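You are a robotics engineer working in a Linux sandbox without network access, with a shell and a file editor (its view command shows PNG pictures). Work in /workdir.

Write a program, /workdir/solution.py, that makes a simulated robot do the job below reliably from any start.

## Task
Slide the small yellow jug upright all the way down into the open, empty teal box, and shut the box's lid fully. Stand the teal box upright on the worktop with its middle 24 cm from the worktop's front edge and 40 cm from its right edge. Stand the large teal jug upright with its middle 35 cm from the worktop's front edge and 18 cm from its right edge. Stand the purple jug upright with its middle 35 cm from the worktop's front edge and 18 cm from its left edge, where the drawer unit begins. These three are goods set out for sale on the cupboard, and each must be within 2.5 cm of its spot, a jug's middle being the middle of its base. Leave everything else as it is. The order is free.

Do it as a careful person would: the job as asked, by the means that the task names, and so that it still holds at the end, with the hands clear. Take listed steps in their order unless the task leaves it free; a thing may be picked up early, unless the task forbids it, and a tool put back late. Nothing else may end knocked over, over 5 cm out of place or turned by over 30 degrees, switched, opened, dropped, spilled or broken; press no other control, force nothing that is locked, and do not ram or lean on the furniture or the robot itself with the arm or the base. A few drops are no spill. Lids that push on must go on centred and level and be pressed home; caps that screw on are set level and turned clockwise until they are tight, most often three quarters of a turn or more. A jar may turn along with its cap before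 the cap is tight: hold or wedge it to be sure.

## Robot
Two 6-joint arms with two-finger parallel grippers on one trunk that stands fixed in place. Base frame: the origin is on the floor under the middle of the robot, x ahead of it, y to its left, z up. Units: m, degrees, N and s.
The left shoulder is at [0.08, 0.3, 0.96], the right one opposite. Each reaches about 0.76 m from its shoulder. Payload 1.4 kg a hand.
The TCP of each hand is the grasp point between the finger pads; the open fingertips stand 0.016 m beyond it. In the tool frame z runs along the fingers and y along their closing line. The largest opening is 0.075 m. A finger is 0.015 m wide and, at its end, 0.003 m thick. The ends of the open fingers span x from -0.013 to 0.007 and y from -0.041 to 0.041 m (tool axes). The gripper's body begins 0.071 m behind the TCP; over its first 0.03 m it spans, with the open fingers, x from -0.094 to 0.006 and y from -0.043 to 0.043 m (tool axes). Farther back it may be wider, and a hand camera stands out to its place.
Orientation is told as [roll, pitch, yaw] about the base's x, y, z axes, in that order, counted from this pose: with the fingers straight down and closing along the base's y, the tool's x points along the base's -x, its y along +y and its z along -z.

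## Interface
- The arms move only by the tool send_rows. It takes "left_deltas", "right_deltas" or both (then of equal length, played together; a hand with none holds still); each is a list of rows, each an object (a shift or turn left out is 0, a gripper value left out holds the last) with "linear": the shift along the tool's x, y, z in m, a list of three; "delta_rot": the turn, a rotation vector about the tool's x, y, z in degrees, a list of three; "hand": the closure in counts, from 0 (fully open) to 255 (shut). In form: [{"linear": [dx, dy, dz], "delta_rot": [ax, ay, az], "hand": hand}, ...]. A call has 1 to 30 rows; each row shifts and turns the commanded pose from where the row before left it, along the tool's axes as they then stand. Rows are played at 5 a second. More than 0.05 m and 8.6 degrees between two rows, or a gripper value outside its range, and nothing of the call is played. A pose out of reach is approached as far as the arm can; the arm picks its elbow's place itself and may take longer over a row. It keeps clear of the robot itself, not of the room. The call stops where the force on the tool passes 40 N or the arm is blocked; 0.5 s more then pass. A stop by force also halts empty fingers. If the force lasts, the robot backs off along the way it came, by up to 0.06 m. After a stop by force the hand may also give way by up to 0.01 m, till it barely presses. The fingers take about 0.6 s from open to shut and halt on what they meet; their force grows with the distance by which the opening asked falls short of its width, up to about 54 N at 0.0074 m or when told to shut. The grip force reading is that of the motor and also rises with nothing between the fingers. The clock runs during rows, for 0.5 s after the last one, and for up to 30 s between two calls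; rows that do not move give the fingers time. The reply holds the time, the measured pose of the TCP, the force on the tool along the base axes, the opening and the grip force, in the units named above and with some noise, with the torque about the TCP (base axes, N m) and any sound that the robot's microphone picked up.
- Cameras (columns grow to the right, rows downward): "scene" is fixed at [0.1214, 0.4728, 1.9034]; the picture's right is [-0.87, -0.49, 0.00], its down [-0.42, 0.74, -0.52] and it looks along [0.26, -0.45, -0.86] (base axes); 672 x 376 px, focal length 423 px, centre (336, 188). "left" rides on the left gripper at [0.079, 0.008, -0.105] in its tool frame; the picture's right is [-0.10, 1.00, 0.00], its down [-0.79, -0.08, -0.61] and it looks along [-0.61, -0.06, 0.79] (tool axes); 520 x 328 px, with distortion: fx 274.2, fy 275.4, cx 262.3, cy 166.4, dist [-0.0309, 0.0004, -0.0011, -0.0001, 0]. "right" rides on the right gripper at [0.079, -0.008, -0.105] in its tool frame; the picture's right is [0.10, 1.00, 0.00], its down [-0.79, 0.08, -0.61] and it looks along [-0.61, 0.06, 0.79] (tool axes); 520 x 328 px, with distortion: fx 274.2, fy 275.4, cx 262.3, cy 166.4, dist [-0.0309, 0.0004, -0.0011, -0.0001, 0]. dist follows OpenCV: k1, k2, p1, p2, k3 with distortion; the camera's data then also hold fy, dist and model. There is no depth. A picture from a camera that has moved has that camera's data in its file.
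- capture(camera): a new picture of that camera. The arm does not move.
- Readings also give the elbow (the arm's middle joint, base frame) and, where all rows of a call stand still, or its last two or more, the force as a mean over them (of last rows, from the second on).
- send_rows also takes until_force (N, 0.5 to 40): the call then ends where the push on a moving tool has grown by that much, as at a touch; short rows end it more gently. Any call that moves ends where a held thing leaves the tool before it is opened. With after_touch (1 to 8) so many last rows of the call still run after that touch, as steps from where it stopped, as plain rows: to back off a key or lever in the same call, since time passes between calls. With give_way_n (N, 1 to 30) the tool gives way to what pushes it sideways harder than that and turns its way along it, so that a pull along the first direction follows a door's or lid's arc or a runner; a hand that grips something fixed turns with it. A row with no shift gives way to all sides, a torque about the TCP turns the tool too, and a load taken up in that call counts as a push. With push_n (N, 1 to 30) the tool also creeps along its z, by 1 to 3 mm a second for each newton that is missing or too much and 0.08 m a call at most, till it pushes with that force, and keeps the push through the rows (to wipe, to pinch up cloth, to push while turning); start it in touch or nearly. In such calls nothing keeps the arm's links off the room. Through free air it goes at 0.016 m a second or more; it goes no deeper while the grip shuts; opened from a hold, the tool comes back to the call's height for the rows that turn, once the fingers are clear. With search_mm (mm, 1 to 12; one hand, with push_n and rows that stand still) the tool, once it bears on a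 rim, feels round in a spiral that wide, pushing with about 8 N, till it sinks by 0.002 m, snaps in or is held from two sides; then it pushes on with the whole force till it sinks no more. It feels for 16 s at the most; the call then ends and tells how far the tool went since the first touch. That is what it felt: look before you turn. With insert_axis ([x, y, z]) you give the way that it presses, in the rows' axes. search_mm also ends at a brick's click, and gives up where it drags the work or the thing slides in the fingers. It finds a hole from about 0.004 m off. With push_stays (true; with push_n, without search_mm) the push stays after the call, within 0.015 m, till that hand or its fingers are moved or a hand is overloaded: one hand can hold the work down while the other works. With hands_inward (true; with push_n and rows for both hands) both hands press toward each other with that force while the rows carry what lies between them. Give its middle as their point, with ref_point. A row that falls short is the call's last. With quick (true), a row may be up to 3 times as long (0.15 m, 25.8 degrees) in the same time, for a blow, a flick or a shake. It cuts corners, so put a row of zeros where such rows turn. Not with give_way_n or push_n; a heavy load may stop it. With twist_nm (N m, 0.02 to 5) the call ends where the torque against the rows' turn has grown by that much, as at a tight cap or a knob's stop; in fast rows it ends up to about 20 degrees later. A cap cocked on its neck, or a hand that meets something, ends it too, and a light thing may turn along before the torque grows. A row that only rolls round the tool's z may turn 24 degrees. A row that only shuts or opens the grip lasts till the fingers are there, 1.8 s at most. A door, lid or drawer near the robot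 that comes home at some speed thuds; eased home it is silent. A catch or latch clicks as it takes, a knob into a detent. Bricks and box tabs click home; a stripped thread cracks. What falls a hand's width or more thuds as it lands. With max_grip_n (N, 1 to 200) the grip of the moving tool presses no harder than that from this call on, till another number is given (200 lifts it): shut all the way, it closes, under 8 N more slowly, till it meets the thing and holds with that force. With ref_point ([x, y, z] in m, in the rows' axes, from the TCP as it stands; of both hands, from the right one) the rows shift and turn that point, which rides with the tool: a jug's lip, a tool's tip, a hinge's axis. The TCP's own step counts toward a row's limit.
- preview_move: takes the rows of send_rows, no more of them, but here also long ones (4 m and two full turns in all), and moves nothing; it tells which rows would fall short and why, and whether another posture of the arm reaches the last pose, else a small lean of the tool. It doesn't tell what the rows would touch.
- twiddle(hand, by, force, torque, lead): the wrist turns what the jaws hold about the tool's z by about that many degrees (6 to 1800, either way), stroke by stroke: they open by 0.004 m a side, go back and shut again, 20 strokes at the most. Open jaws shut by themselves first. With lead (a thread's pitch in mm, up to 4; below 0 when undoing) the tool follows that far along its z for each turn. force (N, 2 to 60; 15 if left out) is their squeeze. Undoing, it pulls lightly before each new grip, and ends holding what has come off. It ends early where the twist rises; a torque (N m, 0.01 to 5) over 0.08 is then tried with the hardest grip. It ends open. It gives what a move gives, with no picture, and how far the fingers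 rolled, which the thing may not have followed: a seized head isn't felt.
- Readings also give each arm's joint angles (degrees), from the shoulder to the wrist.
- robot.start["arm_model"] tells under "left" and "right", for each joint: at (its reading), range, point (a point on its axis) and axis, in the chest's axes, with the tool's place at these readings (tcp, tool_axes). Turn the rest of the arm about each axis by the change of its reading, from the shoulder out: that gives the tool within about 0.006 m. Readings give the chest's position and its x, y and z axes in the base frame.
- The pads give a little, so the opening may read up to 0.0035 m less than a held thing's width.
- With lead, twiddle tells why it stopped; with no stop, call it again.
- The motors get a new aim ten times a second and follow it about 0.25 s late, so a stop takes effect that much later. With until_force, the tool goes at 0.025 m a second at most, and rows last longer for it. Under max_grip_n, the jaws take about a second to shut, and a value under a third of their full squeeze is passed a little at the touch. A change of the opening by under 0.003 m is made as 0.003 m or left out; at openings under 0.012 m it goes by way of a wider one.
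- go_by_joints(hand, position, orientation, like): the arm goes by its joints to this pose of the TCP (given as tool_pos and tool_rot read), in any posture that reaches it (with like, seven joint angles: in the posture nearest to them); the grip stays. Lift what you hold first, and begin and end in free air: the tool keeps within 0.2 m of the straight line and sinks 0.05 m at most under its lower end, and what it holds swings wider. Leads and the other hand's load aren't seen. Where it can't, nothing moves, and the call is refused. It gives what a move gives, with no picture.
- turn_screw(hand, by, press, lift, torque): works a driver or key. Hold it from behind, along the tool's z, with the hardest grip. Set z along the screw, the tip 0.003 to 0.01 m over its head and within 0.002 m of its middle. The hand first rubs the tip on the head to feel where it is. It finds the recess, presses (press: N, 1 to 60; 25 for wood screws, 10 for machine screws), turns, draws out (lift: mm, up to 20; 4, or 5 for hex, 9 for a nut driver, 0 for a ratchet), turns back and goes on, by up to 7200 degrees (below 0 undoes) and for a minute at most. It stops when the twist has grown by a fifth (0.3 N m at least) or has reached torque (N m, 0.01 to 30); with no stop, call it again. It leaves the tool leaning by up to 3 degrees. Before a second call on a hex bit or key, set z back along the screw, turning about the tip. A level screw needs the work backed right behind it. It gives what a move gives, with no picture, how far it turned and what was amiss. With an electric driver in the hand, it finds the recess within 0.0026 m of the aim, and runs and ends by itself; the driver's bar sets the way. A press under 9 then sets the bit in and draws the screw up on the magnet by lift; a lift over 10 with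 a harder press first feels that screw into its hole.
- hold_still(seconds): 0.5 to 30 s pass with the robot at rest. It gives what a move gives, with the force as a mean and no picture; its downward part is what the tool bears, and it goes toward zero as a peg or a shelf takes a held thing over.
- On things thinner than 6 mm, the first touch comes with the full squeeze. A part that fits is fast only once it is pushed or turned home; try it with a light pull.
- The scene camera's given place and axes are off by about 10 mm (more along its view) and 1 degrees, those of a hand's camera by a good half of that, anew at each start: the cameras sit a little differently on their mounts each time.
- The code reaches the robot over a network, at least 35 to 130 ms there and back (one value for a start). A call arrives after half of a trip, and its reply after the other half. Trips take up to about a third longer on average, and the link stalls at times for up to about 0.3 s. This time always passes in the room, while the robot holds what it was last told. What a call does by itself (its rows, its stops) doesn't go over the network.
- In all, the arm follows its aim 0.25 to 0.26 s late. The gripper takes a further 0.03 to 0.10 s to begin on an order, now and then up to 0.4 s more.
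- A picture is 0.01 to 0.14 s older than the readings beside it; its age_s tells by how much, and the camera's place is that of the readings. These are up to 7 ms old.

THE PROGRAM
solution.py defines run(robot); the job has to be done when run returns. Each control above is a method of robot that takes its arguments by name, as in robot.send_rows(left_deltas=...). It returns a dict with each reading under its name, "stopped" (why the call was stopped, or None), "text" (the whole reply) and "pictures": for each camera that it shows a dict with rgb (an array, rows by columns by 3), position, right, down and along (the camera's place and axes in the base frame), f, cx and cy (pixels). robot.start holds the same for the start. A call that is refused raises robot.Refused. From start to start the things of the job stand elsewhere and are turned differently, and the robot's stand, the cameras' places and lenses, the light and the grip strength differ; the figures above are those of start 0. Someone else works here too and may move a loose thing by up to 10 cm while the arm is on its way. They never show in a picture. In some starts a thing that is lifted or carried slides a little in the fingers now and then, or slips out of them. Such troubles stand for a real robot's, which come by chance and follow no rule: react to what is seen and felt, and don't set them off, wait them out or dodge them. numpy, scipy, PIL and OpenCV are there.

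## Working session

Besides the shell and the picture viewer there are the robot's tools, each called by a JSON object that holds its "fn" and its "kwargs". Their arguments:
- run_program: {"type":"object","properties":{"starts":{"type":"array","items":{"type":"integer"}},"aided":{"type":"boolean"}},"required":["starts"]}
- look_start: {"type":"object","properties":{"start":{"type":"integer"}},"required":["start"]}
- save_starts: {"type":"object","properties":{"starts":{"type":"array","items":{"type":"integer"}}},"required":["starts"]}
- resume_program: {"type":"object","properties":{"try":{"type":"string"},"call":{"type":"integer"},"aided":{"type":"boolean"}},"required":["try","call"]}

Start 0 reads:
time: 0.0
left_tool_pos: [0.3064, 0.3, 1.0332]
left_tool_rot: [0.4, -0.3, -0.5]
left_contact_force: [-0.8, -0.9, 0.1]
left_wrist_torque: [0.01, 0.01, -0.01]
left_finger_gap: 0.0749
left_gripper_force: 0.0
left_joint angles: [0.3, 4.8, 0.0, 87.4, 87.5, 90.4, -0.2]
left_elbow: [0.1018, 0.2999, 1.223]
right_tool_pos: [0.2367, -0.4629, 1.0342]
right_tool_rot: [-0.5, 0.1, -0.3]
right_contact_force: [0.4, 0.0, 0.2]
right_wrist_torque: [-0.04, -0.01, 0.01]
right_finger_gap: 0.0749
right_gripper_force: 0.2
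right_joint angles: [-36.2, 1.4, 0.0, 90.8, 87.6, 90.4, -35.9]
right_elbow: [0.0807, -0.316, 1.2239]
chest position: [0.0, 0.0003, 0.96]
chest axes: [[1.0, 0.0, 0.0], [0.0, 1.0, 0.0], [0.0, 0.0, 1.0]]
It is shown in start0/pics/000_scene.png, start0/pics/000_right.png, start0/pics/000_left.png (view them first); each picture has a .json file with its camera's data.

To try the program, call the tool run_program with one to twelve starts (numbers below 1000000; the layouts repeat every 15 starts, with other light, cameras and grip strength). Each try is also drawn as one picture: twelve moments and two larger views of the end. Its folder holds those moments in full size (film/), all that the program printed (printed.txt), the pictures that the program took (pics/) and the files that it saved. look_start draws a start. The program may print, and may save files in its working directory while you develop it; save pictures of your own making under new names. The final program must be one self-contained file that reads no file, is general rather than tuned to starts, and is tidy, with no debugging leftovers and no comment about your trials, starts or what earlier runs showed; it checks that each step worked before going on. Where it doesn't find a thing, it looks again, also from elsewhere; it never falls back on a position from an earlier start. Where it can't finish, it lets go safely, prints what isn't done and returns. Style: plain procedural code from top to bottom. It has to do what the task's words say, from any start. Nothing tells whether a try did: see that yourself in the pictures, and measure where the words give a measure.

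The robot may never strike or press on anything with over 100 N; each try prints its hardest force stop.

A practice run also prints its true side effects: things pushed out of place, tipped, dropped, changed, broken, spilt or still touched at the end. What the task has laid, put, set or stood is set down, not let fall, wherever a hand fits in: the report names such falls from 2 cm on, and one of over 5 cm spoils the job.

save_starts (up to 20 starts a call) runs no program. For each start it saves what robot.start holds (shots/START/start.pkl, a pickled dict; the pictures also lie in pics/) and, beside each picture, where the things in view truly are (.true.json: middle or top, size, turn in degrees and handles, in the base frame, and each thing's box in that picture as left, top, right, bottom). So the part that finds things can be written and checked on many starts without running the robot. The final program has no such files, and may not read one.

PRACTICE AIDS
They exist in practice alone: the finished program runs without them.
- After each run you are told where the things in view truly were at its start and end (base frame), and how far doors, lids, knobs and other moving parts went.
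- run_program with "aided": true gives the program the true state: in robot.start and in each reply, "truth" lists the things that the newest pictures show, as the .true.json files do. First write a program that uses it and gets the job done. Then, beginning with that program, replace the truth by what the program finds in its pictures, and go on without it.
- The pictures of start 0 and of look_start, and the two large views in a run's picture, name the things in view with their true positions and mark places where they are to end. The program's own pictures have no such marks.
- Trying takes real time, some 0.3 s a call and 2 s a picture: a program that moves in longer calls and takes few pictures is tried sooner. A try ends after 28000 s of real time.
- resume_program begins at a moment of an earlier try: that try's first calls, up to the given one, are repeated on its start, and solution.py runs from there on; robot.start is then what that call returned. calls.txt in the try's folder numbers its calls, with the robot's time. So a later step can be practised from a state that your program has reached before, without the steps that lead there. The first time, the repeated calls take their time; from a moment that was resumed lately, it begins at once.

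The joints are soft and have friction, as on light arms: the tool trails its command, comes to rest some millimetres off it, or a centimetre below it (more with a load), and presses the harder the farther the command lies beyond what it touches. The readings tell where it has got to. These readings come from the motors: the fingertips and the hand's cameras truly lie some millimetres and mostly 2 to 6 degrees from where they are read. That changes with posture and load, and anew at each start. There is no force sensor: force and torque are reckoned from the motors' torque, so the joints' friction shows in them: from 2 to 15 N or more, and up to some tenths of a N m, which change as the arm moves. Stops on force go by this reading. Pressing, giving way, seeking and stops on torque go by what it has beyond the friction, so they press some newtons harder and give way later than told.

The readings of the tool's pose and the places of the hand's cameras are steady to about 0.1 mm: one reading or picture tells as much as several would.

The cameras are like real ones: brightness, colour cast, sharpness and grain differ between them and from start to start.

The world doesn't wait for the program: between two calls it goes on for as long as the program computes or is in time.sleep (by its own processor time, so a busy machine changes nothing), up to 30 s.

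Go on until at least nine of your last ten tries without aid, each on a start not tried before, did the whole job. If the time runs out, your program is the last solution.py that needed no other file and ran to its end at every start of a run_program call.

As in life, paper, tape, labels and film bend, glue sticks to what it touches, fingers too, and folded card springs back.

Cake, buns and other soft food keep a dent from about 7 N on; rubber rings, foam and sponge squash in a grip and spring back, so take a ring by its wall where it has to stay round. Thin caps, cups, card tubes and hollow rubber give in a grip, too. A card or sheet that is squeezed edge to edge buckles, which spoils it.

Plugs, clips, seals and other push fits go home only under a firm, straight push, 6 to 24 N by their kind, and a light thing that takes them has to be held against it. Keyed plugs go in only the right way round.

```bash
cd /workdir; ls -laR . | head -50; for f in start0/pics/*.json; do echo $f; cat $f; echo; done; nproc; free -g; python3 -c "import cv2, scipy, numpy; print(cv2.__version__, scipy.__version__, numpy.__version__)"; pip list 2>/dev/null
```

```text
.:
total 16
drwxr-xr-x  4 agent agent 4096 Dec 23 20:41 .
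drwxr-xr-x 22 root  root  4096 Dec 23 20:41 ..
drwxr-xr-x  2 agent agent 4096 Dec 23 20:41 pics
drwxr-xr-x  3 agent agent 4096 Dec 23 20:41 start0

./pics:
total 8
drwxr-xr-x 2 agent agent 4096 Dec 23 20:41 .
drwxr-xr-x 4 agent agent 4096 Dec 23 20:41 ..

./start0:
total 12
drwxr-xr-x 3 agent agent 4096 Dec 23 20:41 .
drwxr-xr-x 4 agent agent 4096 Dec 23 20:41 ..
drwxr-xr-x 2 agent agent 4096 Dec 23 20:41 pics

./start0/pics:
total 928
drwxr-xr-x 2 agent agent   4096 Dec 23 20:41 .
drwxr-xr-x 3 agent agent   4096 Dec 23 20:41 ..
-rw-r--r-- 1 agent agent    277 Jan  1  1970 000_left.json
-rw-r--r-- 1 agent agent 257329 Jan  1  1970 000_left.png
-rw-r--r-- 1 agent agent    278 Jan  1  1970 000_right.json
-rw-r--r-- 1 agent agent 231500 Jan  1  1970 000_right.png
-rw-r--r-- 1 agent agent    199 Jan  1  1970 000_scene.json
-rw-r--r-- 1 agent agent 435738 Jan  1  1970 000_scene.png
start0/pics/000_left.json
{"position": [0.2256, 0.3073, 1.1382], "right": [0.1055, 0.9944, 0.0062], "down": [0.7838, -0.087, 0.6148], "along": [0.612, -0.0599, -0.7887], "f": 274.2, "cx": 262.3, "cy": 166.4, "fy": 275.4, "dist": [-0.0309, 0.0004, -0.0011, -0.0001, 0], "model": "radial", "age_s": 0.031}
start0/pics/000_right.json
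{"position": [0.1577, -0.4695, 1.1385], "right": [-0.0938, 0.9956, -0.0089], "down": [0.789, 0.0798, 0.6092], "along": [0.6072, 0.0501, -0.793], "f": 274.2, "cx": 262.3, "cy": 166.4, "fy": 275.4, "dist": [-0.0309, 0.0004, -0.0011, -0.0001, 0], "model": "radial", "age_s": 0.036}
start0/pics/000_scene.json
{"position": [0.1214, 0.4728, 1.9034], "right": [-0.8696, -0.4938, 0.0], "down": [-0.4223, 0.7438, -0.5181], "along": [0.2558, -0.4505, -0.8553], "f": 422.7, "cx": 336.0, "cy": 188.0, "age_s": 0.107}
2
               total        used        free      shared  buff/cache   available
Mem:               3           0           3           0           0           3
Swap:              0           0           0
4.12.0 1.16.1 2.3.5
```

View /workdir/start0/pics/000_scene.png

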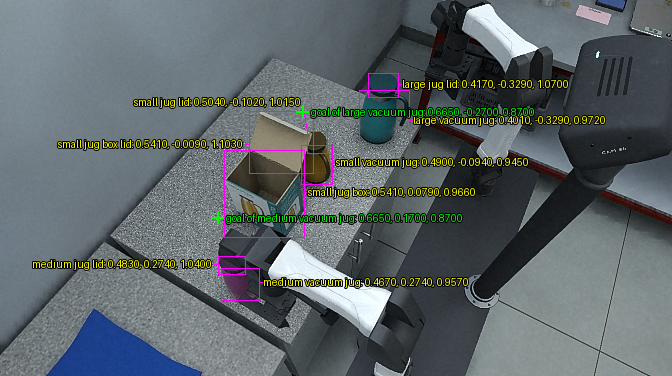

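View /workdir/start0/pics/000_right.png

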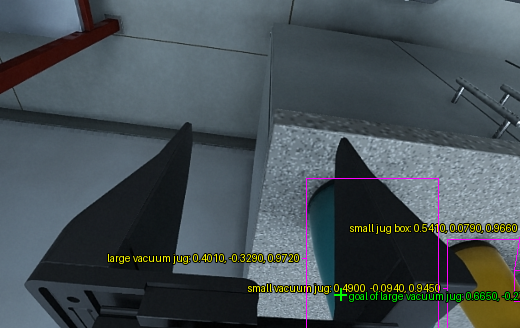

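View /workdir/start0/pics/000_left.png

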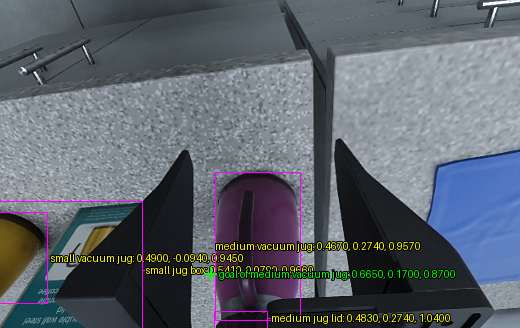

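{"fn": "save_starts", "kwargs": {"starts": [0,1,2,3,4,5,6,7,8,9,10,11,12,13,14]}}

```text
shots/0: start.pkl, pics/000_scene.true.json, pics/000_right.true.json, pics/000_left.true.json
shots/1: start.pkl, pics/000_scene.true.json, pics/000_right.true.json, pics/000_left.true.json
shots/2: start.pkl, pics/000_scene.true.json, pics/000_right.true.json, pics/000_left.true.json
shots/3: start.pkl, pics/000_scene.true.json, pics/000_right.true.json, pics/000_left.true.json
shots/4: start.pkl, pics/000_scene.true.json, pics/000_right.true.json, pics/000_left.true.json
shots/5: start.pkl, pics/000_scene.true.json, pics/000_right.true.json, pics/000_left.true.json
shots/6: start.pkl, pics/000_scene.true.json, pics/000_right.true.json, pics/000_left.true.json
shots/7: start.pkl, pics/000_scene.true.json, pics/000_right.true.json, pics/000_left.true.json
shots/8: start.pkl, pics/000_scene.true.json, pics/000_right.true.json, pics/000_left.true.json
shots/9: start.pkl, pics/000_scene.true.json, pics/000_right.true.json, pics/000_left.true.json
shots/10: start.pkl, pics/000_scene.true.json, pics/000_right.true.json, pics/000_left.true.json
shots/11: start.pkl, pics/000_scene.true.json, pics/000_right.true.json, pics/000_left.true.json
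shots/12: start.pkl, pics/000_scene.true.json, pics/000_right.true.json, pics/000_left.true.json
shots/13: start.pkl, pics/000_scene.true.json, pics/000_right.true.json, pics/000_left.true.json
shots/14: start.pkl, pics/000_scene.true.json, pics/000_right.true.json, pics/000_left.true.json
```

{"fn": "look_start", "kwargs": {"start": 1}}

```text
time: 0.0
left_tool_pos: [0.3067, 0.2977, 0.884]
left_tool_rot: [-0.4, -0.3, -0.6]
left_contact_force: [0.6, -0.3, -0.7]
left_wrist_torque: [-0.01, 0.0, -0.01]
left_finger_gap: 0.075
left_gripper_force: 0.1
left_joint angles: [0.3, 8.0, 0.0, 118.4, 53.3, 89.6, -0.2]
left_elbow: [0.1169, 0.2999, 1.2209]
right_tool_pos: [0.2992, -0.2438, 0.8845]
right_tool_rot: [0.4, -0.1, 0.0]
right_contact_force: [0.0, -0.5, 0.1]
right_wrist_torque: [0.01, -0.05, 0.04]
right_finger_gap: 0.075
right_gripper_force: 0.1
right_joint angles: [11.0, 7.7, 0.0, 118.7, 53.5, 89.6, 11.0]
right_elbow: [0.114, -0.2891, 1.222]
chest position: [-0.0, 0.0001, 0.9601]
chest axes: [[1.0, 0.0, 0.0], [0.0, 1.0, 0.0], [0.0, 0.0, 1.0]]
pictures: runs/002_start1/pics/000_scene.png, runs/002_start1/pics/000_right.png, runs/002_start1/pics/000_left.png
```

```bash
cd /workdir; ls -R shots/0; cat shots/0/pics/000_scene.true.json; echo; python3 -c "
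import pickle
s=pickle.load(open('shots/0/start.pkl','rb'))
for k,v in s.items():
    if k=='pictures':
        for c,p in v.items(): print(c,{a:(b if a!='rgb' else b.shape) for a,b in p.items()})
    else: print(k,repr(v))
"
```

```text
shots/0:
pics
start.pkl

shots/0/pics:
000_left.json
000_left.png
000_left.true.json
000_right.json
000_right.png
000_right.true.json
000_scene.json
000_scene.png
000_scene.true.json
{"time_s": 0.0, "things": [{"name": "small vacuum jug", "centre": [0.49, -0.094, 0.945], "size": [0.123, 0.09, 0.15], "yaw": 151.0, "tilt": 0, "foot_top_z": [0.87, 1.02], "box": [301, 145, 332, 184]}, {"name": "small jug box", "centre": [0.541, 0.079, 0.966], "size": [0.147, 0.105, 0.193], "yaw": -180.0, "tilt": 0, "foot_top_z": [0.87, 1.063], "box": [224, 150, 304, 237]}, {"name": "small jug box lid", "centre": [0.541, -0.009, 1.103], "handles": [[0.468, -0.027, 1.121]], "moves": "turns", "axis": [1.0, 0.0, 0.0], "pivot": [0.541, 0.027, 1.063], "now": 133.6, "shut_open": [0.0, 170.0], "box": [249, 111, 313, 173]}, {"name": "large vacuum jug", "centre": [0.401, -0.329, 0.972], "size": [0.147, 0.114, 0.205], "yaw": -180.0, "tilt": 0, "foot_top_z": [0.87, 1.075], "box": [359, 90, 409, 145]}, {"name": "medium vacuum jug", "centre": [0.467, 0.274, 0.957], "size": [0.134, 0.102, 0.175], "yaw": -180.0, "tilt": 0, "foot_top_z": [0.87, 1.045], "box": [221, 268, 259, 300]}, {"name": "medium jug lid", "centre": [0.483, 0.274, 1.04], "size": [0.072, 0.072, 0.016], "yaw": 180.0, "tilt": 0, "foot_top_z": [1.032, 1.048], "box": [218, 256, 245, 274]}, {"name": "large jug lid", "centre": [0.417, -0.329, 1.07], "size": [0.079, 0.079, 0.016], "yaw": 180.0, "tilt": 0, "foot_top_z": [1.062, 1.078], "box": [368, 73, 398, 97]}, {"name": "small jug lid", "centre": [0.504, -0.102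, 1.015], "size": [0.064, 0.064, 0.016], "yaw": 151.0, "tilt": 0, "foot_top_z": [1.007, 1.023], "box": [307, 131, 327, 153]}]}
stopped None
text 'time: 0.0\nleft_tool_pos: [0.3064, 0.3, 1.0332]\nleft_tool_rot: [0.4, -0.3, -0.5]\nleft_contact_force: [-0.8, -0.9, 0.1]\nleft_wrist_torque: [0.01, 0.01, -0.01]\nleft_finger_gap: 0.0749\nleft_gripper_force: 0.0\nleft_joint angles: [0.3, 4.8, 0.0, 87.4, 87.5, 90.4, -0.2]\nleft_elbow: [0.1018, 0.2999, 1.223]\nright_tool_pos: [0.2367, -0.4629, 1.0342]\nright_tool_rot: [-0.5, 0.1, -0.3]\nright_contact_force: [0.4, 0.0, 0.2]\nright_wrist_torque: [-0.04, -0.01, 0.01]\nright_finger_gap: 0.0749\nright_gripper_force: 0.2\nright_joint angles: [-36.2, 1.4, 0.0, 90.8, 87.6, 90.4, -35.9]\nright_elbow: [0.0807, -0.316, 1.2239]\nchest position: [0.0, 0.0003, 0.96]\nchest axes: [[1.0, 0.0, 0.0], [0.0, 1.0, 0.0], [0.0, 0.0, 1.0]]'
time 0.0
left_tool_pos [0.3064, 0.3, 1.0332]
left_tool_rot [0.4, -0.3, -0.5]
left_contact_force [-0.8, -0.9, 0.1]
left_wrist_torque [0.01, 0.01, -0.01]
left_finger_gap 0.0749
left_gripper_force 0.0
left_joint angles [0.3, 4.8, 0.0, 87.4, 87.5, 90.4, -0.2]
left_elbow [0.1018, 0.2999, 1.223]
right_tool_pos [0.2367, -0.4629, 1.0342]
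right_tool_rot [-0.5, 0.1, -0.3]
right_contact_force [0.4, 0.0, 0.2]
right_wrist_torque [-0.04, -0.01, 0.01]
right_finger_gap 0.0749
right_gripper_force 0.2
right_joint angles [-36.2, 1.4, 0.0, 90.8, 87.6, 90.4, -35.9]
right_elbow [0.0807, -0.316, 1.2239]
chest position [0.0, 0.0003, 0.96]
chest axes [[1.0, 0.0, 0.0], [0.0, 1.0, 0.0], [0.0, 0.0, 1.0]]
scene {'position': array([0.1214, 0.4728, 1.9034]), 'right': array([-0.8696, -0.4938,  0.    ]), 'down': array([-0.4223,  0.7438, -0.5181]), 'along': array([ 0.2558, -0.4505, -0.8553]), 'f': 422.7, 'cx': 336.0, 'cy': 188.0, 'age_s': 0.107, 'rgb': (376, 672, 3)}
right {'position': array([ 0.1577, -0.4695,  1.1385]), 'right': array([-0.0938,  0.9956, -0.0089]), 'down': array([0.789 , 0.0798, 0.6092]), 'along': array([ 0.6072,  0.0501, -0.793 ]), 'f': 274.2, 'cx': 262.3, 'cy': 166.4, 'fy': 275.4, 'dist': array([-0.0309,  0.0004, -0.0011, -0.0001,  0.    ]), 'model': 'radial', 'age_s': 0.036, 'rgb': (328, 520, 3)}
left {'position': array([0.2256, 0.3073, 1.1382]), 'right': array([0.1055, 0.9944, 0.0062]), 'down': array([ 0.7838, -0.087 ,  0.6148]), 'along': array([ 0.612 , -0.0599, -0.7887]), 'f': 274.2, 'cx': 262.3, 'cy': 166.4, 'fy': 275.4, 'dist': array([-0.0309,  0.0004, -0.0011, -0.0001,  0.    ]), 'model': 'radial', 'age_s': 0.031, 'rgb': (328, 520, 3)}
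arm_model {'left': {'at': [0.29, 4.76, 0.0, 87.39, 87.53, 90.39, -0.22], 'range': [[-148.0, 173.0], [-88.0, 118.0], [0.0, 0.0], [2.0, 175.0], [-88.0, 88.0], [2.0, 178.0], [-118.0, 118.0]], 'point': [[0.06, 0.3, -0.0409], [0.08, 0.2999, 0.0], [0.08, 0.2999, 0.0], [0.1019, 0.2998, 0.2631], [0.349, 0.2985, 0.3139], [0.3889, 0.2983, 0.2401], [0.3496, 0.2988, 0.2046]], 'axis': [[0.0, 0.0, -1.0], [0.0051, 1.0, 0.0], [0.0, 0.0, 0.0], [0.0051, 1.0, 0.0], [0.0051, 1.0, 0.0], [1.0, -0.0051, 0.0056], [-0.0056, -0.0068, 1.0]], 'slides': [False, False, False, False, False, False, False], 'tcp': [0.3063, 0.3, 0.0733], 'tool_axes': [[-0.9999, 0.0089, -0.0055], [0.0089, 0.9999, 0.0068], [0.0056, 0.0068, -1.0]]}, 'right': {'at': [-36.21, 1.39, 0.0, 90.79, 87.59, 90.43, -35.94], 'range': [[-148.0, 173.0], [-88.0, 118.0], [0.0, 0.0], [2.0, 175.0], [-88.0, 88.0], [2.0, 178.0], [-118.0, 118.0]], 'point': [[0.06, -0.3, -0.0409], [0.0762, -0.3118, 0.0], [0.0762, -0.3118, 0.0], [0.0813, -0.3156, 0.2639], [0.2807, -0.4616, 0.3146], [0.3128, -0.4851, 0.2407], [0.2809, -0.462, 0.2053]], 'axis': [[0.0, 0.0, 1.0], [0.5908, 0.8068, 0.0], [0.0, 0.0, 0.0], [0.5908, 0.8068, 0.0], [0.5908, 0.8068, 0.0], [-0.8068, 0.5908, -0.004], [-0.0013, -0.0085, -1.0]], 'slides': [False, False, False, False, False, False, False], 'tcp': [0.2367, -0.4629, 0.0743], 'tool_axes': [[-1.0, 0.0047, 0.0012], [0.0047, 1.0, -0.0085], [-0.0013, -0.0085, -1.0]]}}
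```

View /workdir/runs/002_start1/pics/000_scene.png

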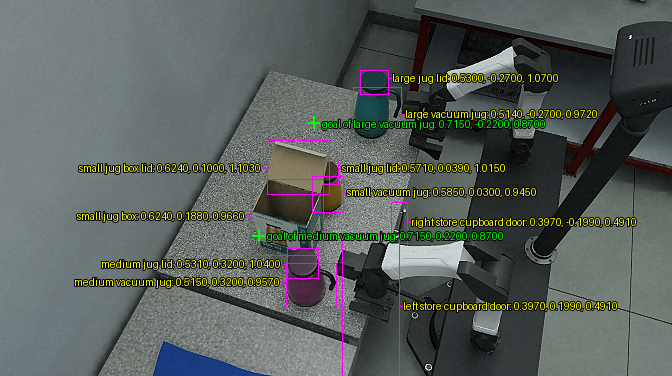

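```bash
cd /workdir; cat > tab.py <<'E'
import json,pickle,sys,numpy as np
for s in range(15):
    t=json.load(open(f'shots/{s}/pics/000_scene.true.json'))
    st=pickle.load(open(f'shots/{s}/start.pkl','rb'))
    print('---',s,st['left_tool_pos'],st['right_tool_pos'],st['left_tool_rot'],st['right_tool_rot'],st['chest position'],'cam',st['pictures']['scene']['position'],st['pictures']['scene']['along'],st['pictures']['scene']['f'])
    for o in t['things']:
        if 'jug lid' in o['name']: continue
        print('   ',o['name'],o['centre'],o.get('size'),o.get('yaw'),o.get('foot_top_z'),o.get('now'),o.get('axis'),o.get('pivot'),o.get('handles'))
E
python3 tab.py
python3 -c "
import cv2,numpy as np,pickle
ims=[pickle.load(open(f'shots/{s}/start.pkl','rb'))['pictures']['scene']['rgb'][:,:,::-1] for s in range(15)]
for k in range(0,15,6):
    g=ims[k:k+6]
    while len(g)<6: g.append(np.zeros_like(ims[0]))
    cv2.imwrite(f'm{k}.png',np.vstack([np.hstack(g[i:i+2]) for i in (0,2,4)]))
"
```

```text
--- 0 [0.3064, 0.3, 1.0332] [0.2367, -0.4629, 1.0342] [0.4, -0.3, -0.5] [-0.5, 0.1, -0.3] [0.0, 0.0003, 0.96] cam [0.1214 0.4728 1.9034] [ 0.2558 -0.4505 -0.8553] 422.7
    small vacuum jug [0.49, -0.094, 0.945] [0.123, 0.09, 0.15] 151.0 [0.87, 1.02] None None None None
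    small jug box [0.541, 0.079, 0.966] [0.147, 0.105, 0.193] -180.0 [0.87, 1.063] None None None None
    small jug box lid [0.541, -0.009, 1.103] None None None 133.6 [1.0, 0.0, 0.0] [0.541, 0.027, 1.063] [[0.468, -0.027, 1.121]]
    large vacuum jug [0.401, -0.329, 0.972] [0.147, 0.114, 0.205] -180.0 [0.87, 1.075] None None None None
    medium vacuum jug [0.467, 0.274, 0.957] [0.134, 0.102, 0.175] -180.0 [0.87, 1.045] None None None None
--- 1 [0.3067, 0.2977, 0.884] [0.2992, -0.2438, 0.8845] [-0.4, -0.3, -0.6] [0.4, -0.1, 0.0] [-0.0, 0.0001, 0.9601] cam [0.2807 0.7823 2.1907] [ 0.1786 -0.5034 -0.8454] 516.5
    small vacuum jug [0.585, 0.03, 0.945] [0.123, 0.09, 0.15] -33.0 [0.87, 1.02] None None None None
    small jug box [0.624, 0.188, 0.966] [0.147, 0.105, 0.193] -180.0 [0.87, 1.063] None None None None
    small jug box lid [0.624, 0.1, 1.103] None None None 133.6 [1.0, 0.0, 0.0] [0.624, 0.136, 1.063] [[0.551, 0.082, 1.121]]
    large vacuum jug [0.514, -0.27, 0.972] [0.147, 0.114, 0.205] -180.0 [0.87, 1.075] None None None None
    medium vacuum jug [0.515, 0.32, 0.957] [0.134, 0.102, 0.175] -180.0 [0.87, 1.045] None None None None
    right store cupboard door [0.397, -0.199, 0.491] None None None 0.0 [0.0, 0.0, 1.0] [0.388, -0.398, 0.49] [[0.35, -0.046, 0.707]]
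    left store cupboard door [0.397, 0.199, 0.491] None None None 0.0 [0.0, 0.0, -1.0] [0.388, 0.399, 0.49] [[0.35, 0.047, 0.707]]
--- 2 [0.3019, 0.2436, 0.8851] [0.305, -0.3003, 0.8839] [-0.6, -0.8, 0.1] [0.3, 0.2, -0.1] [-0.0001, 0.0002, 0.96] cam [0.1226 0.4648 1.8754] [ 0.3599 -0.426  -0.8301] 418.8
    small vacuum jug [0.552, -0.159, 0.945] [0.123, 0.09, 0.15] 60.0 [0.87, 1.02] None None None None
    small jug box [0.589, 0.091, 0.966] [0.147, 0.105, 0.193] -180.0 [0.87, 1.063] None None None None
    small jug box lid [0.589, 0.003, 1.103] None None None 133.6 [1.0, 0.0, 0.0] [0.589, 0.039, 1.063] [[0.516, -0.015, 1.121]]
    large vacuum jug [0.474, -0.399, 0.972] [0.147, 0.114, 0.205] -180.0 [0.87, 1.075] None None None None
    medium vacuum jug [0.495, 0.299, 0.957] [0.134, 0.102, 0.175] -180.0 [0.87, 1.045] None None None None
    right store cupboard door [0.397, -0.249, 0.491] None None None 0.0 [0.0, 0.0, 1.0] [0.388, -0.448, 0.49] [[0.35, -0.096, 0.707]]
    left store cupboard door [0.397, 0.149, 0.491] None None None 0.0 [0.0, 0.0, -1.0] [0.388, 0.349, 0.49] [[0.35, -0.003, 0.707]]
--- 3 [0.2885, 0.3767, 0.8876] [0.2924, -0.3777, 0.8844] [0.1, 0.9, -0.4] [-0.3, 0.0, 0.6] [0.0001, 0.0001, 0.96] cam [0.0906 0.5163 1.8689] [ 0.3009 -0.455  -0.8381] 412.0
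    small vacuum jug [0.525, -0.003, 0.945] [0.123, 0.09, 0.15] 107.0 [0.87, 1.02] None None None None
    small jug box [0.535, 0.15, 0.966] [0.147, 0.105, 0.193] -180.0 [0.87, 1.063] None None None None
    small jug box lid [0.535, 0.062, 1.103] None None None 133.6 [1.0, 0.0, 0.0] [0.535, 0.098, 1.063] [[0.462, 0.044, 1.121]]
    large vacuum jug [0.452, -0.278, 0.972] [0.147, 0.114, 0.205] -180.0 [0.87, 1.075] None None None None
    medium vacuum jug [0.453, 0.304, 0.957] [0.134, 0.102, 0.175] -180.0 [0.87, 1.045] None None None None
    right store cupboard door [0.397, -0.249, 0.491] None None None 0.0 [0.0, 0.0, 1.0] [0.388, -0.448, 0.49] [[0.35, -0.096, 0.707]]
    top supply unit drawer [0.582, 0.67, 0.744] None None None 0.0 [-1.0, 0.0, 0.0] None [[0.35, 0.67, 0.761]]
--- 4 [0.2926, 0.3778, 0.8849] [0.3058, -0.3004, 0.8845] [0.4, -0.1, -0.7] [0.2, -0.1, 0.0] [-0.0, 0.0001, 0.96] cam [0.2658 0.5355 1.9087] [ 0.2062 -0.5582 -0.8037] 434.0
    small vacuum jug [0.563, -0.234, 0.945] [0.123, 0.09, 0.15] 2.0 [0.87, 1.02] None None None None
    small jug box [0.595, -0.031, 0.966] [0.147, 0.105, 0.193] -180.0 [0.87, 1.063] None None None NoneTraceback (most recent call last):
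  File "/workdir/tab.py", line 8, in <module>
    print('   ',o['name'],o['centre'],o.get('size'),o.get('yaw'),o.get('foot_top_z'),o.get('now'),o.get('axis'),o.get('pivot'),o.get('handles'))
                          ~^^^^^^^^^^
KeyError: 'centre'
```

View /workdir/m0.png

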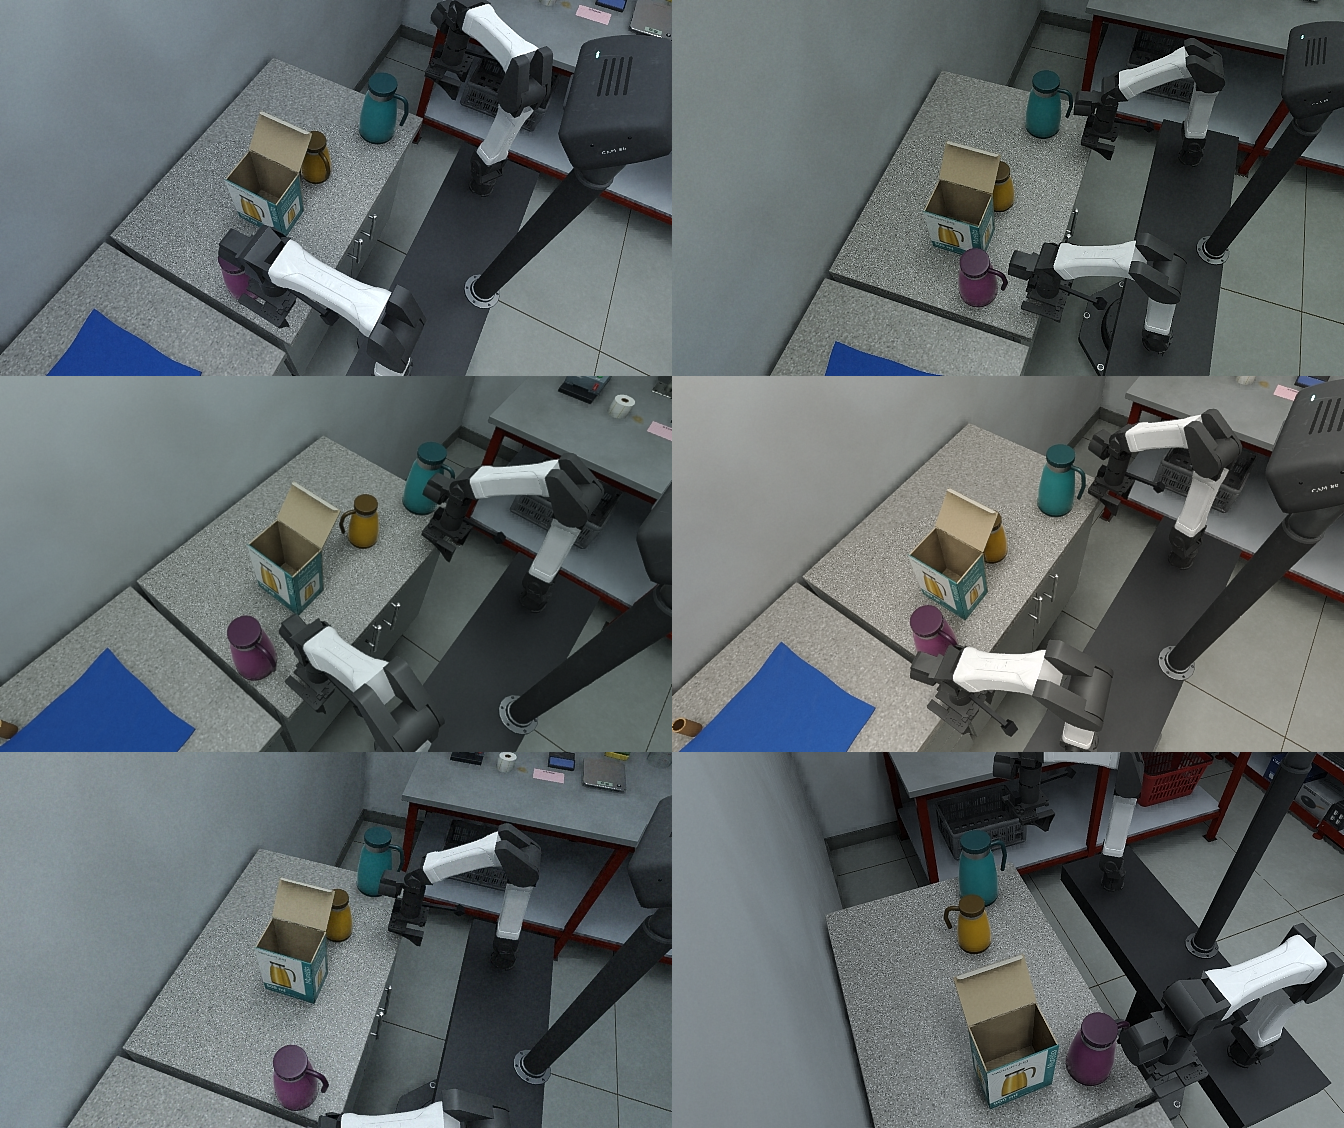

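```bash
cd /workdir; cat > tab.py <<'E'
import json,pickle,sys,numpy as np
for s in range(15):
    t=json.load(open(f'shots/{s}/pics/000_scene.true.json'))
    st=pickle.load(open(f'shots/{s}/start.pkl','rb'))
    print('---',s,st['left_tool_pos'],st['right_tool_pos'],st['chest position'],'cam',st['pictures']['scene']['position'],st['pictures']['scene']['along'],st['pictures']['scene']['f'])
    for o in t['things']:
        if 'jug lid' in o['name']: continue
        if 'centre' not in o: print('   ',o); continue
        print('   ',o['name'],o['centre'],o.get('size',''),o.get('yaw',''),o.get('now',''),o.get('axis',''),o.get('pivot',''))
E
python3 tab.py | sed -n '30,200p'
```

```text
    top supply unit drawer [0.582, 0.67, 0.744]   0.0 [-1.0, 0.0, 0.0] 
--- 4 [0.2926, 0.3778, 0.8849] [0.3058, -0.3004, 0.8845] [-0.0, 0.0001, 0.96] cam [0.2658 0.5355 1.9087] [ 0.2062 -0.5582 -0.8037] 434.0
    small vacuum jug [0.563, -0.234, 0.945] [0.123, 0.09, 0.15] 2.0   
    small jug box [0.595, -0.031, 0.966] [0.147, 0.105, 0.193] -180.0   
    {'name': 'store cupboard worktop', 'top': [0.648, -0.1, 0.87], 'size': [0.792, 0.56], 'yaw': -90.0}
    small jug box lid [0.595, -0.119, 1.103]   133.6 [1.0, 0.0, 0.0] [0.595, -0.083, 1.063]
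    large vacuum jug [0.483, -0.457, 0.972] [0.147, 0.114, 0.205] -180.0   
    medium vacuum jug [0.461, 0.248, 0.957] [0.134, 0.102, 0.175] -180.0   
    top supply unit drawer [0.582, 0.62, 0.744]   0.0 [-1.0, 0.0, 0.0] 
    right store cupboard door [0.397, -0.299, 0.491]   0.0 [0.0, 0.0, 1.0] [0.388, -0.498, 0.49]
    microfibre cloth [0.647, 0.621, 0.873]     
--- 5 [0.3063, 0.3004, 1.0332] [0.2374, -0.4606, 1.0339] [-0.0001, 0.0001, 0.9601] cam [0.7561 0.5367 1.8946] [-0.2454 -0.5724 -0.7824] 479.7
    small vacuum jug [0.539, -0.25, 0.945] [0.123, 0.09, 0.15] -28.0   
    small jug box [0.578, 0.146, 0.966] [0.147, 0.105, 0.193] -180.0   
    {'name': 'store cupboard worktop', 'top': [0.598, -0.1, 0.87], 'size': [0.792, 0.56], 'yaw': -90.0}
    small jug box lid [0.578, 0.058, 1.103]   133.6 [1.0, 0.0, 0.0] [0.578, 0.094, 1.063]
    large vacuum jug [0.437, -0.402, 0.972] [0.147, 0.114, 0.205] -180.0   
    medium vacuum jug [0.394, 0.19, 0.957] [0.134, 0.102, 0.175] -180.0   
--- 6 [0.3073, 0.3016, 0.8849] [0.3048, -0.3003, 0.8844] [0.0, 0.0001, 0.9598] cam [0.1898 0.69   2.1692] [ 0.2243 -0.5107 -0.83  ] 511.7
    small vacuum jug [0.584, -0.166, 0.945] [0.123, 0.09, 0.15] 46.0   
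    small jug box [0.596, 0.008, 0.966] [0.147, 0.105, 0.193] -180.0   
    small jug box lid [0.596, -0.08, 1.103]   133.6 [1.0, 0.0, 0.0] [0.596, -0.044, 1.063]
    large vacuum jug [0.525, -0.408, 0.972] [0.147, 0.114, 0.205] -180.0   
    medium vacuum jug [0.47, 0.136, 0.957] [0.134, 0.102, 0.175] -180.0   
    right store cupboard door [0.447, -0.299, 0.491]   0.0 [0.0, 0.0, 1.0] [0.438, -0.498, 0.49]
--- 7 [0.2986, 0.2444, 0.8848] [0.3066, -0.3019, 0.8844] [0.0002, -0.0002, 0.96] cam [0.1496 0.4161 1.9463] [ 0.3155 -0.3761 -0.8712] 437.8
    small vacuum jug [0.531, -0.188, 0.945] [0.123, 0.09, 0.15] -3.0   
    small jug box [0.528, 0.023, 0.966] [0.147, 0.105, 0.193] -180.0   
    small jug box lid [0.528, -0.065, 1.103]   133.6 [1.0, 0.0, 0.0] [0.528, -0.029, 1.063]
    large vacuum jug [0.472, -0.374, 0.972] [0.147, 0.114, 0.205] -180.0   
    medium vacuum jug [0.461, 0.288, 0.957] [0.134, 0.102, 0.175] -180.0   
    right store cupboard door [0.397, -0.249, 0.491]   0.0 [0.0, 0.0, 1.0] [0.388, -0.448, 0.49]
    left store cupboard door [0.397, 0.149, 0.491]   0.0 [0.0, 0.0, -1.0] [0.388, 0.349, 0.49]
--- 8 [0.3077, 0.3022, 0.8846] [0.2985, -0.2447, 0.8842] [0.0002, 0.0001, 0.9601] cam [ 0.1068 -0.7138  1.719 ] [ 0.4249  0.6284 -0.6516] 453.3
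    small vacuum jug [0.538, -0.128, 0.945] [0.123, 0.09, 0.15] -31.0   
    small jug box [0.52, 0.069, 0.966] [0.147, 0.105, 0.193] -180.0   
    small jug box lid [0.52, -0.019, 1.103]   133.6 [1.0, 0.0, 0.0] [0.52, 0.017, 1.063]
    large vacuum jug [0.455, -0.335, 0.972] [0.147, 0.114, 0.205] -180.0   
    medium vacuum jug [0.498, 0.263, 0.957] [0.134, 0.102, 0.175] -180.0   
    right store cupboard door [0.397, -0.199, 0.491]   0.0 [0.0, 0.0, 1.0] [0.388, -0.398, 0.49]
    left store cupboard door [0.397, 0.199, 0.491]   0.0 [0.0, 0.0, -1.0] [0.388, 0.399, 0.49]
--- 9 [0.2919, 0.3777, 0.8844] [0.3036, -0.3003, 0.8841] [-0.0, -0.0001, 0.96] cam [ 0.6018 -1.1882  1.9424] [-0.0136  0.7593 -0.6506] 504.0
    small vacuum jug [0.556, -0.205, 0.945] [0.123, 0.09, 0.15] 59.0   
    small jug box [0.584, 0.093, 0.966] [0.147, 0.105, 0.193] -180.0   
    {'name': 'store cupboard worktop', 'top': [0.648, -0.1, 0.87], 'size': [0.792, 0.56], 'yaw': -90.0}
    small jug box lid [0.584, 0.005, 1.103]   133.6 [1.0, 0.0, 0.0] [0.584, 0.041, 1.063]
    large vacuum jug [0.508, -0.367, 0.972] [0.147, 0.114, 0.205] -180.0   
    medium vacuum jug [0.461, 0.251, 0.957] [0.134, 0.102, 0.175] -180.0   
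    top supply unit drawer [0.582, 0.62, 0.744]   0.0 [-1.0, 0.0, 0.0] 
    right store cupboard door [0.397, -0.299, 0.491]   0.0 [0.0, 0.0, 1.0] [0.388, -0.498, 0.49]
    microfibre cloth [0.647, 0.621, 0.873]     
--- 10 [0.2992, 0.2433, 0.8857] [0.3009, -0.2437, 0.8849] [0.0001, 0.0001, 0.9599] cam [ 0.4686 -1.067   1.962 ] [ 0.1046  0.7434 -0.6606] 516.5
    small vacuum jug [0.564, -0.184, 0.945] [0.123, 0.09, 0.15] -86.0   
    small jug box [0.594, 0.119, 0.966] [0.147, 0.105, 0.193] -180.0   
    {'name': 'store cupboard worktop', 'top': [0.648, 0.0, 0.87], 'size': [0.792, 0.56], 'yaw': -90.0}
    small jug box lid [0.594, 0.031, 1.103]   133.6 [1.0, 0.0, 0.0] [0.594, 0.067, 1.063]
    large vacuum jug [0.518, -0.319, 0.972] [0.147, 0.114, 0.205] -180.0   
    medium vacuum jug [0.468, 0.332, 0.957] [0.134, 0.102, 0.175] -180.0   
    right store cupboard door [0.397, -0.199, 0.491]   0.0 [0.0, 0.0, 1.0] [0.388, -0.398, 0.49]
    left store cupboard door [0.397, 0.199, 0.491]   0.0 [0.0, 0.0, -1.0] [0.388, 0.399, 0.49]
--- 11 [0.3063, 0.3024, 0.8851] [0.3058, -0.3022, 0.8845] [0.0, 0.0, 0.9599] cam [ 0.0854 -0.4807  1.9476] [ 0.4162  0.3083 -0.8554] 461.0
    small vacuum jug [0.52, -0.205, 0.945] [0.123, 0.09, 0.15] -126.0   
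    small jug box [0.57, 0.008, 0.966] [0.147, 0.105, 0.193] -180.0   
    {'name': 'store cupboard worktop', 'top': [0.648, -0.1, 0.87], 'size': [0.792, 0.56], 'yaw': -90.0}
    small jug box lid [0.57, -0.08, 1.103]   133.6 [1.0, 0.0, 0.0] [0.57, -0.044, 1.063]
    large vacuum jug [0.454, -0.397, 0.972] [0.147, 0.114, 0.205] -180.0   
    medium vacuum jug [0.431, 0.217, 0.957] [0.134, 0.102, 0.175] -180.0   
    right store cupboard door [0.397, -0.299, 0.491]   0.0 [0.0, 0.0, 1.0] [0.388, -0.498, 0.49]
    top supply unit drawer [0.582, 0.62, 0.744]   0.0 [-1.0, 0.0, 0.0] 
--- 12 [0.3063, 0.2999, 0.8852] [0.3062, -0.2997, 0.8845] [0.0, -0.0, 0.96] cam [ 0.5839 -0.9198  1.7832] [-0.0203  0.6857 -0.7276] 384.6
    small vacuum jug [0.577, -0.314, 0.945] [0.123, 0.09, 0.15] -66.0   
    small jug box [0.625, -0.048, 0.966] [0.147, 0.105, 0.193] -180.0   
    {'name': 'store cupboard worktop', 'top': [0.648, -0.15, 0.87], 'size': [0.792, 0.56], 'yaw': -90.0}
    small jug box lid [0.625, -0.136, 1.103]   133.6 [1.0, 0.0, 0.0] [0.625, -0.1, 1.063]
    large vacuum jug [0.495, -0.486, 0.972] [0.147, 0.114, 0.205] -180.0   
    medium vacuum jug [0.542, 0.187, 0.957] [0.134, 0.102, 0.175] -180.0   
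    right store cupboard door [0.397, -0.349, 0.491]   0.0 [0.0, 0.0, 1.0] [0.388, -0.548, 0.49]
    top supply unit drawer [0.582, 0.57, 0.744]   0.0 [-1.0, 0.0, 0.0] 
    microfibre cloth [0.647, 0.571, 0.873]     
--- 13 [0.2997, 0.2464, 0.885] [0.3062, -0.2992, 0.8847] [0.0001, 0.0, 0.96] cam [ 0.4712 -0.945   1.6214] [ 0.142   0.8273 -0.5435] 429.6
    small vacuum jug [0.554, -0.193, 0.945] [0.123, 0.09, 0.15] -108.0   
    small jug box [0.589, 0.075, 0.966] [0.147, 0.105, 0.193] -180.0   
    {'name': 'store cupboard worktop', 'top': [0.698, -0.05, 0.87], 'size': [0.792, 0.56], 'yaw': -90.0}
    small jug box lid [0.589, -0.013, 1.103]   133.6 [1.0, 0.0, 0.0] [0.589, 0.023, 1.063]
    large vacuum jug [0.484, -0.389, 0.972] [0.147, 0.114, 0.205] -180.0   
    medium vacuum jug [0.468, 0.304, 0.957] [0.134, 0.102, 0.175] -180.0   
    right store cupboard door [0.447, -0.249, 0.491]   0.0 [0.0, 0.0, 1.0] [0.438, -0.448, 0.49]
    left store cupboard door [0.447, 0.149, 0.491]   0.0 [0.0, 0.0, -1.0] [0.438, 0.349, 0.49]
--- 14 [0.3061, 0.3023, 0.8852] [0.3063, -0.3002, 0.8844] [-0.0, -0.0001, 0.96] cam [0.1139 0.7913 2.0965] [ 0.2811 -0.5541 -0.7836] 516.5
    small vacuum jug [0.57, -0.142, 0.945] [0.123, 0.09, 0.15] -97.0   
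    small jug box [0.582, 0.012, 0.966] [0.147, 0.105, 0.193] -180.0   
    small jug box lid [0.582, -0.076, 1.103]   133.6 [1.0, 0.0, 0.0] [0.582, -0.04, 1.063]
    large vacuum jug [0.526, -0.316, 0.972] [0.147, 0.114, 0.205] -180.0   
    medium vacuum jug [0.501, 0.155, 0.957] [0.134, 0.102, 0.175] -180.0   
    right store cupboard door [0.447, -0.249, 0.491]   0.0 [0.0, 0.0, 1.0] [0.438, -0.448, 0.49]
    left store cupboard door [0.447, 0.149, 0.491]   0.0 [0.0, 0.0, -1.0] [0.438, 0.349, 0.49]
```

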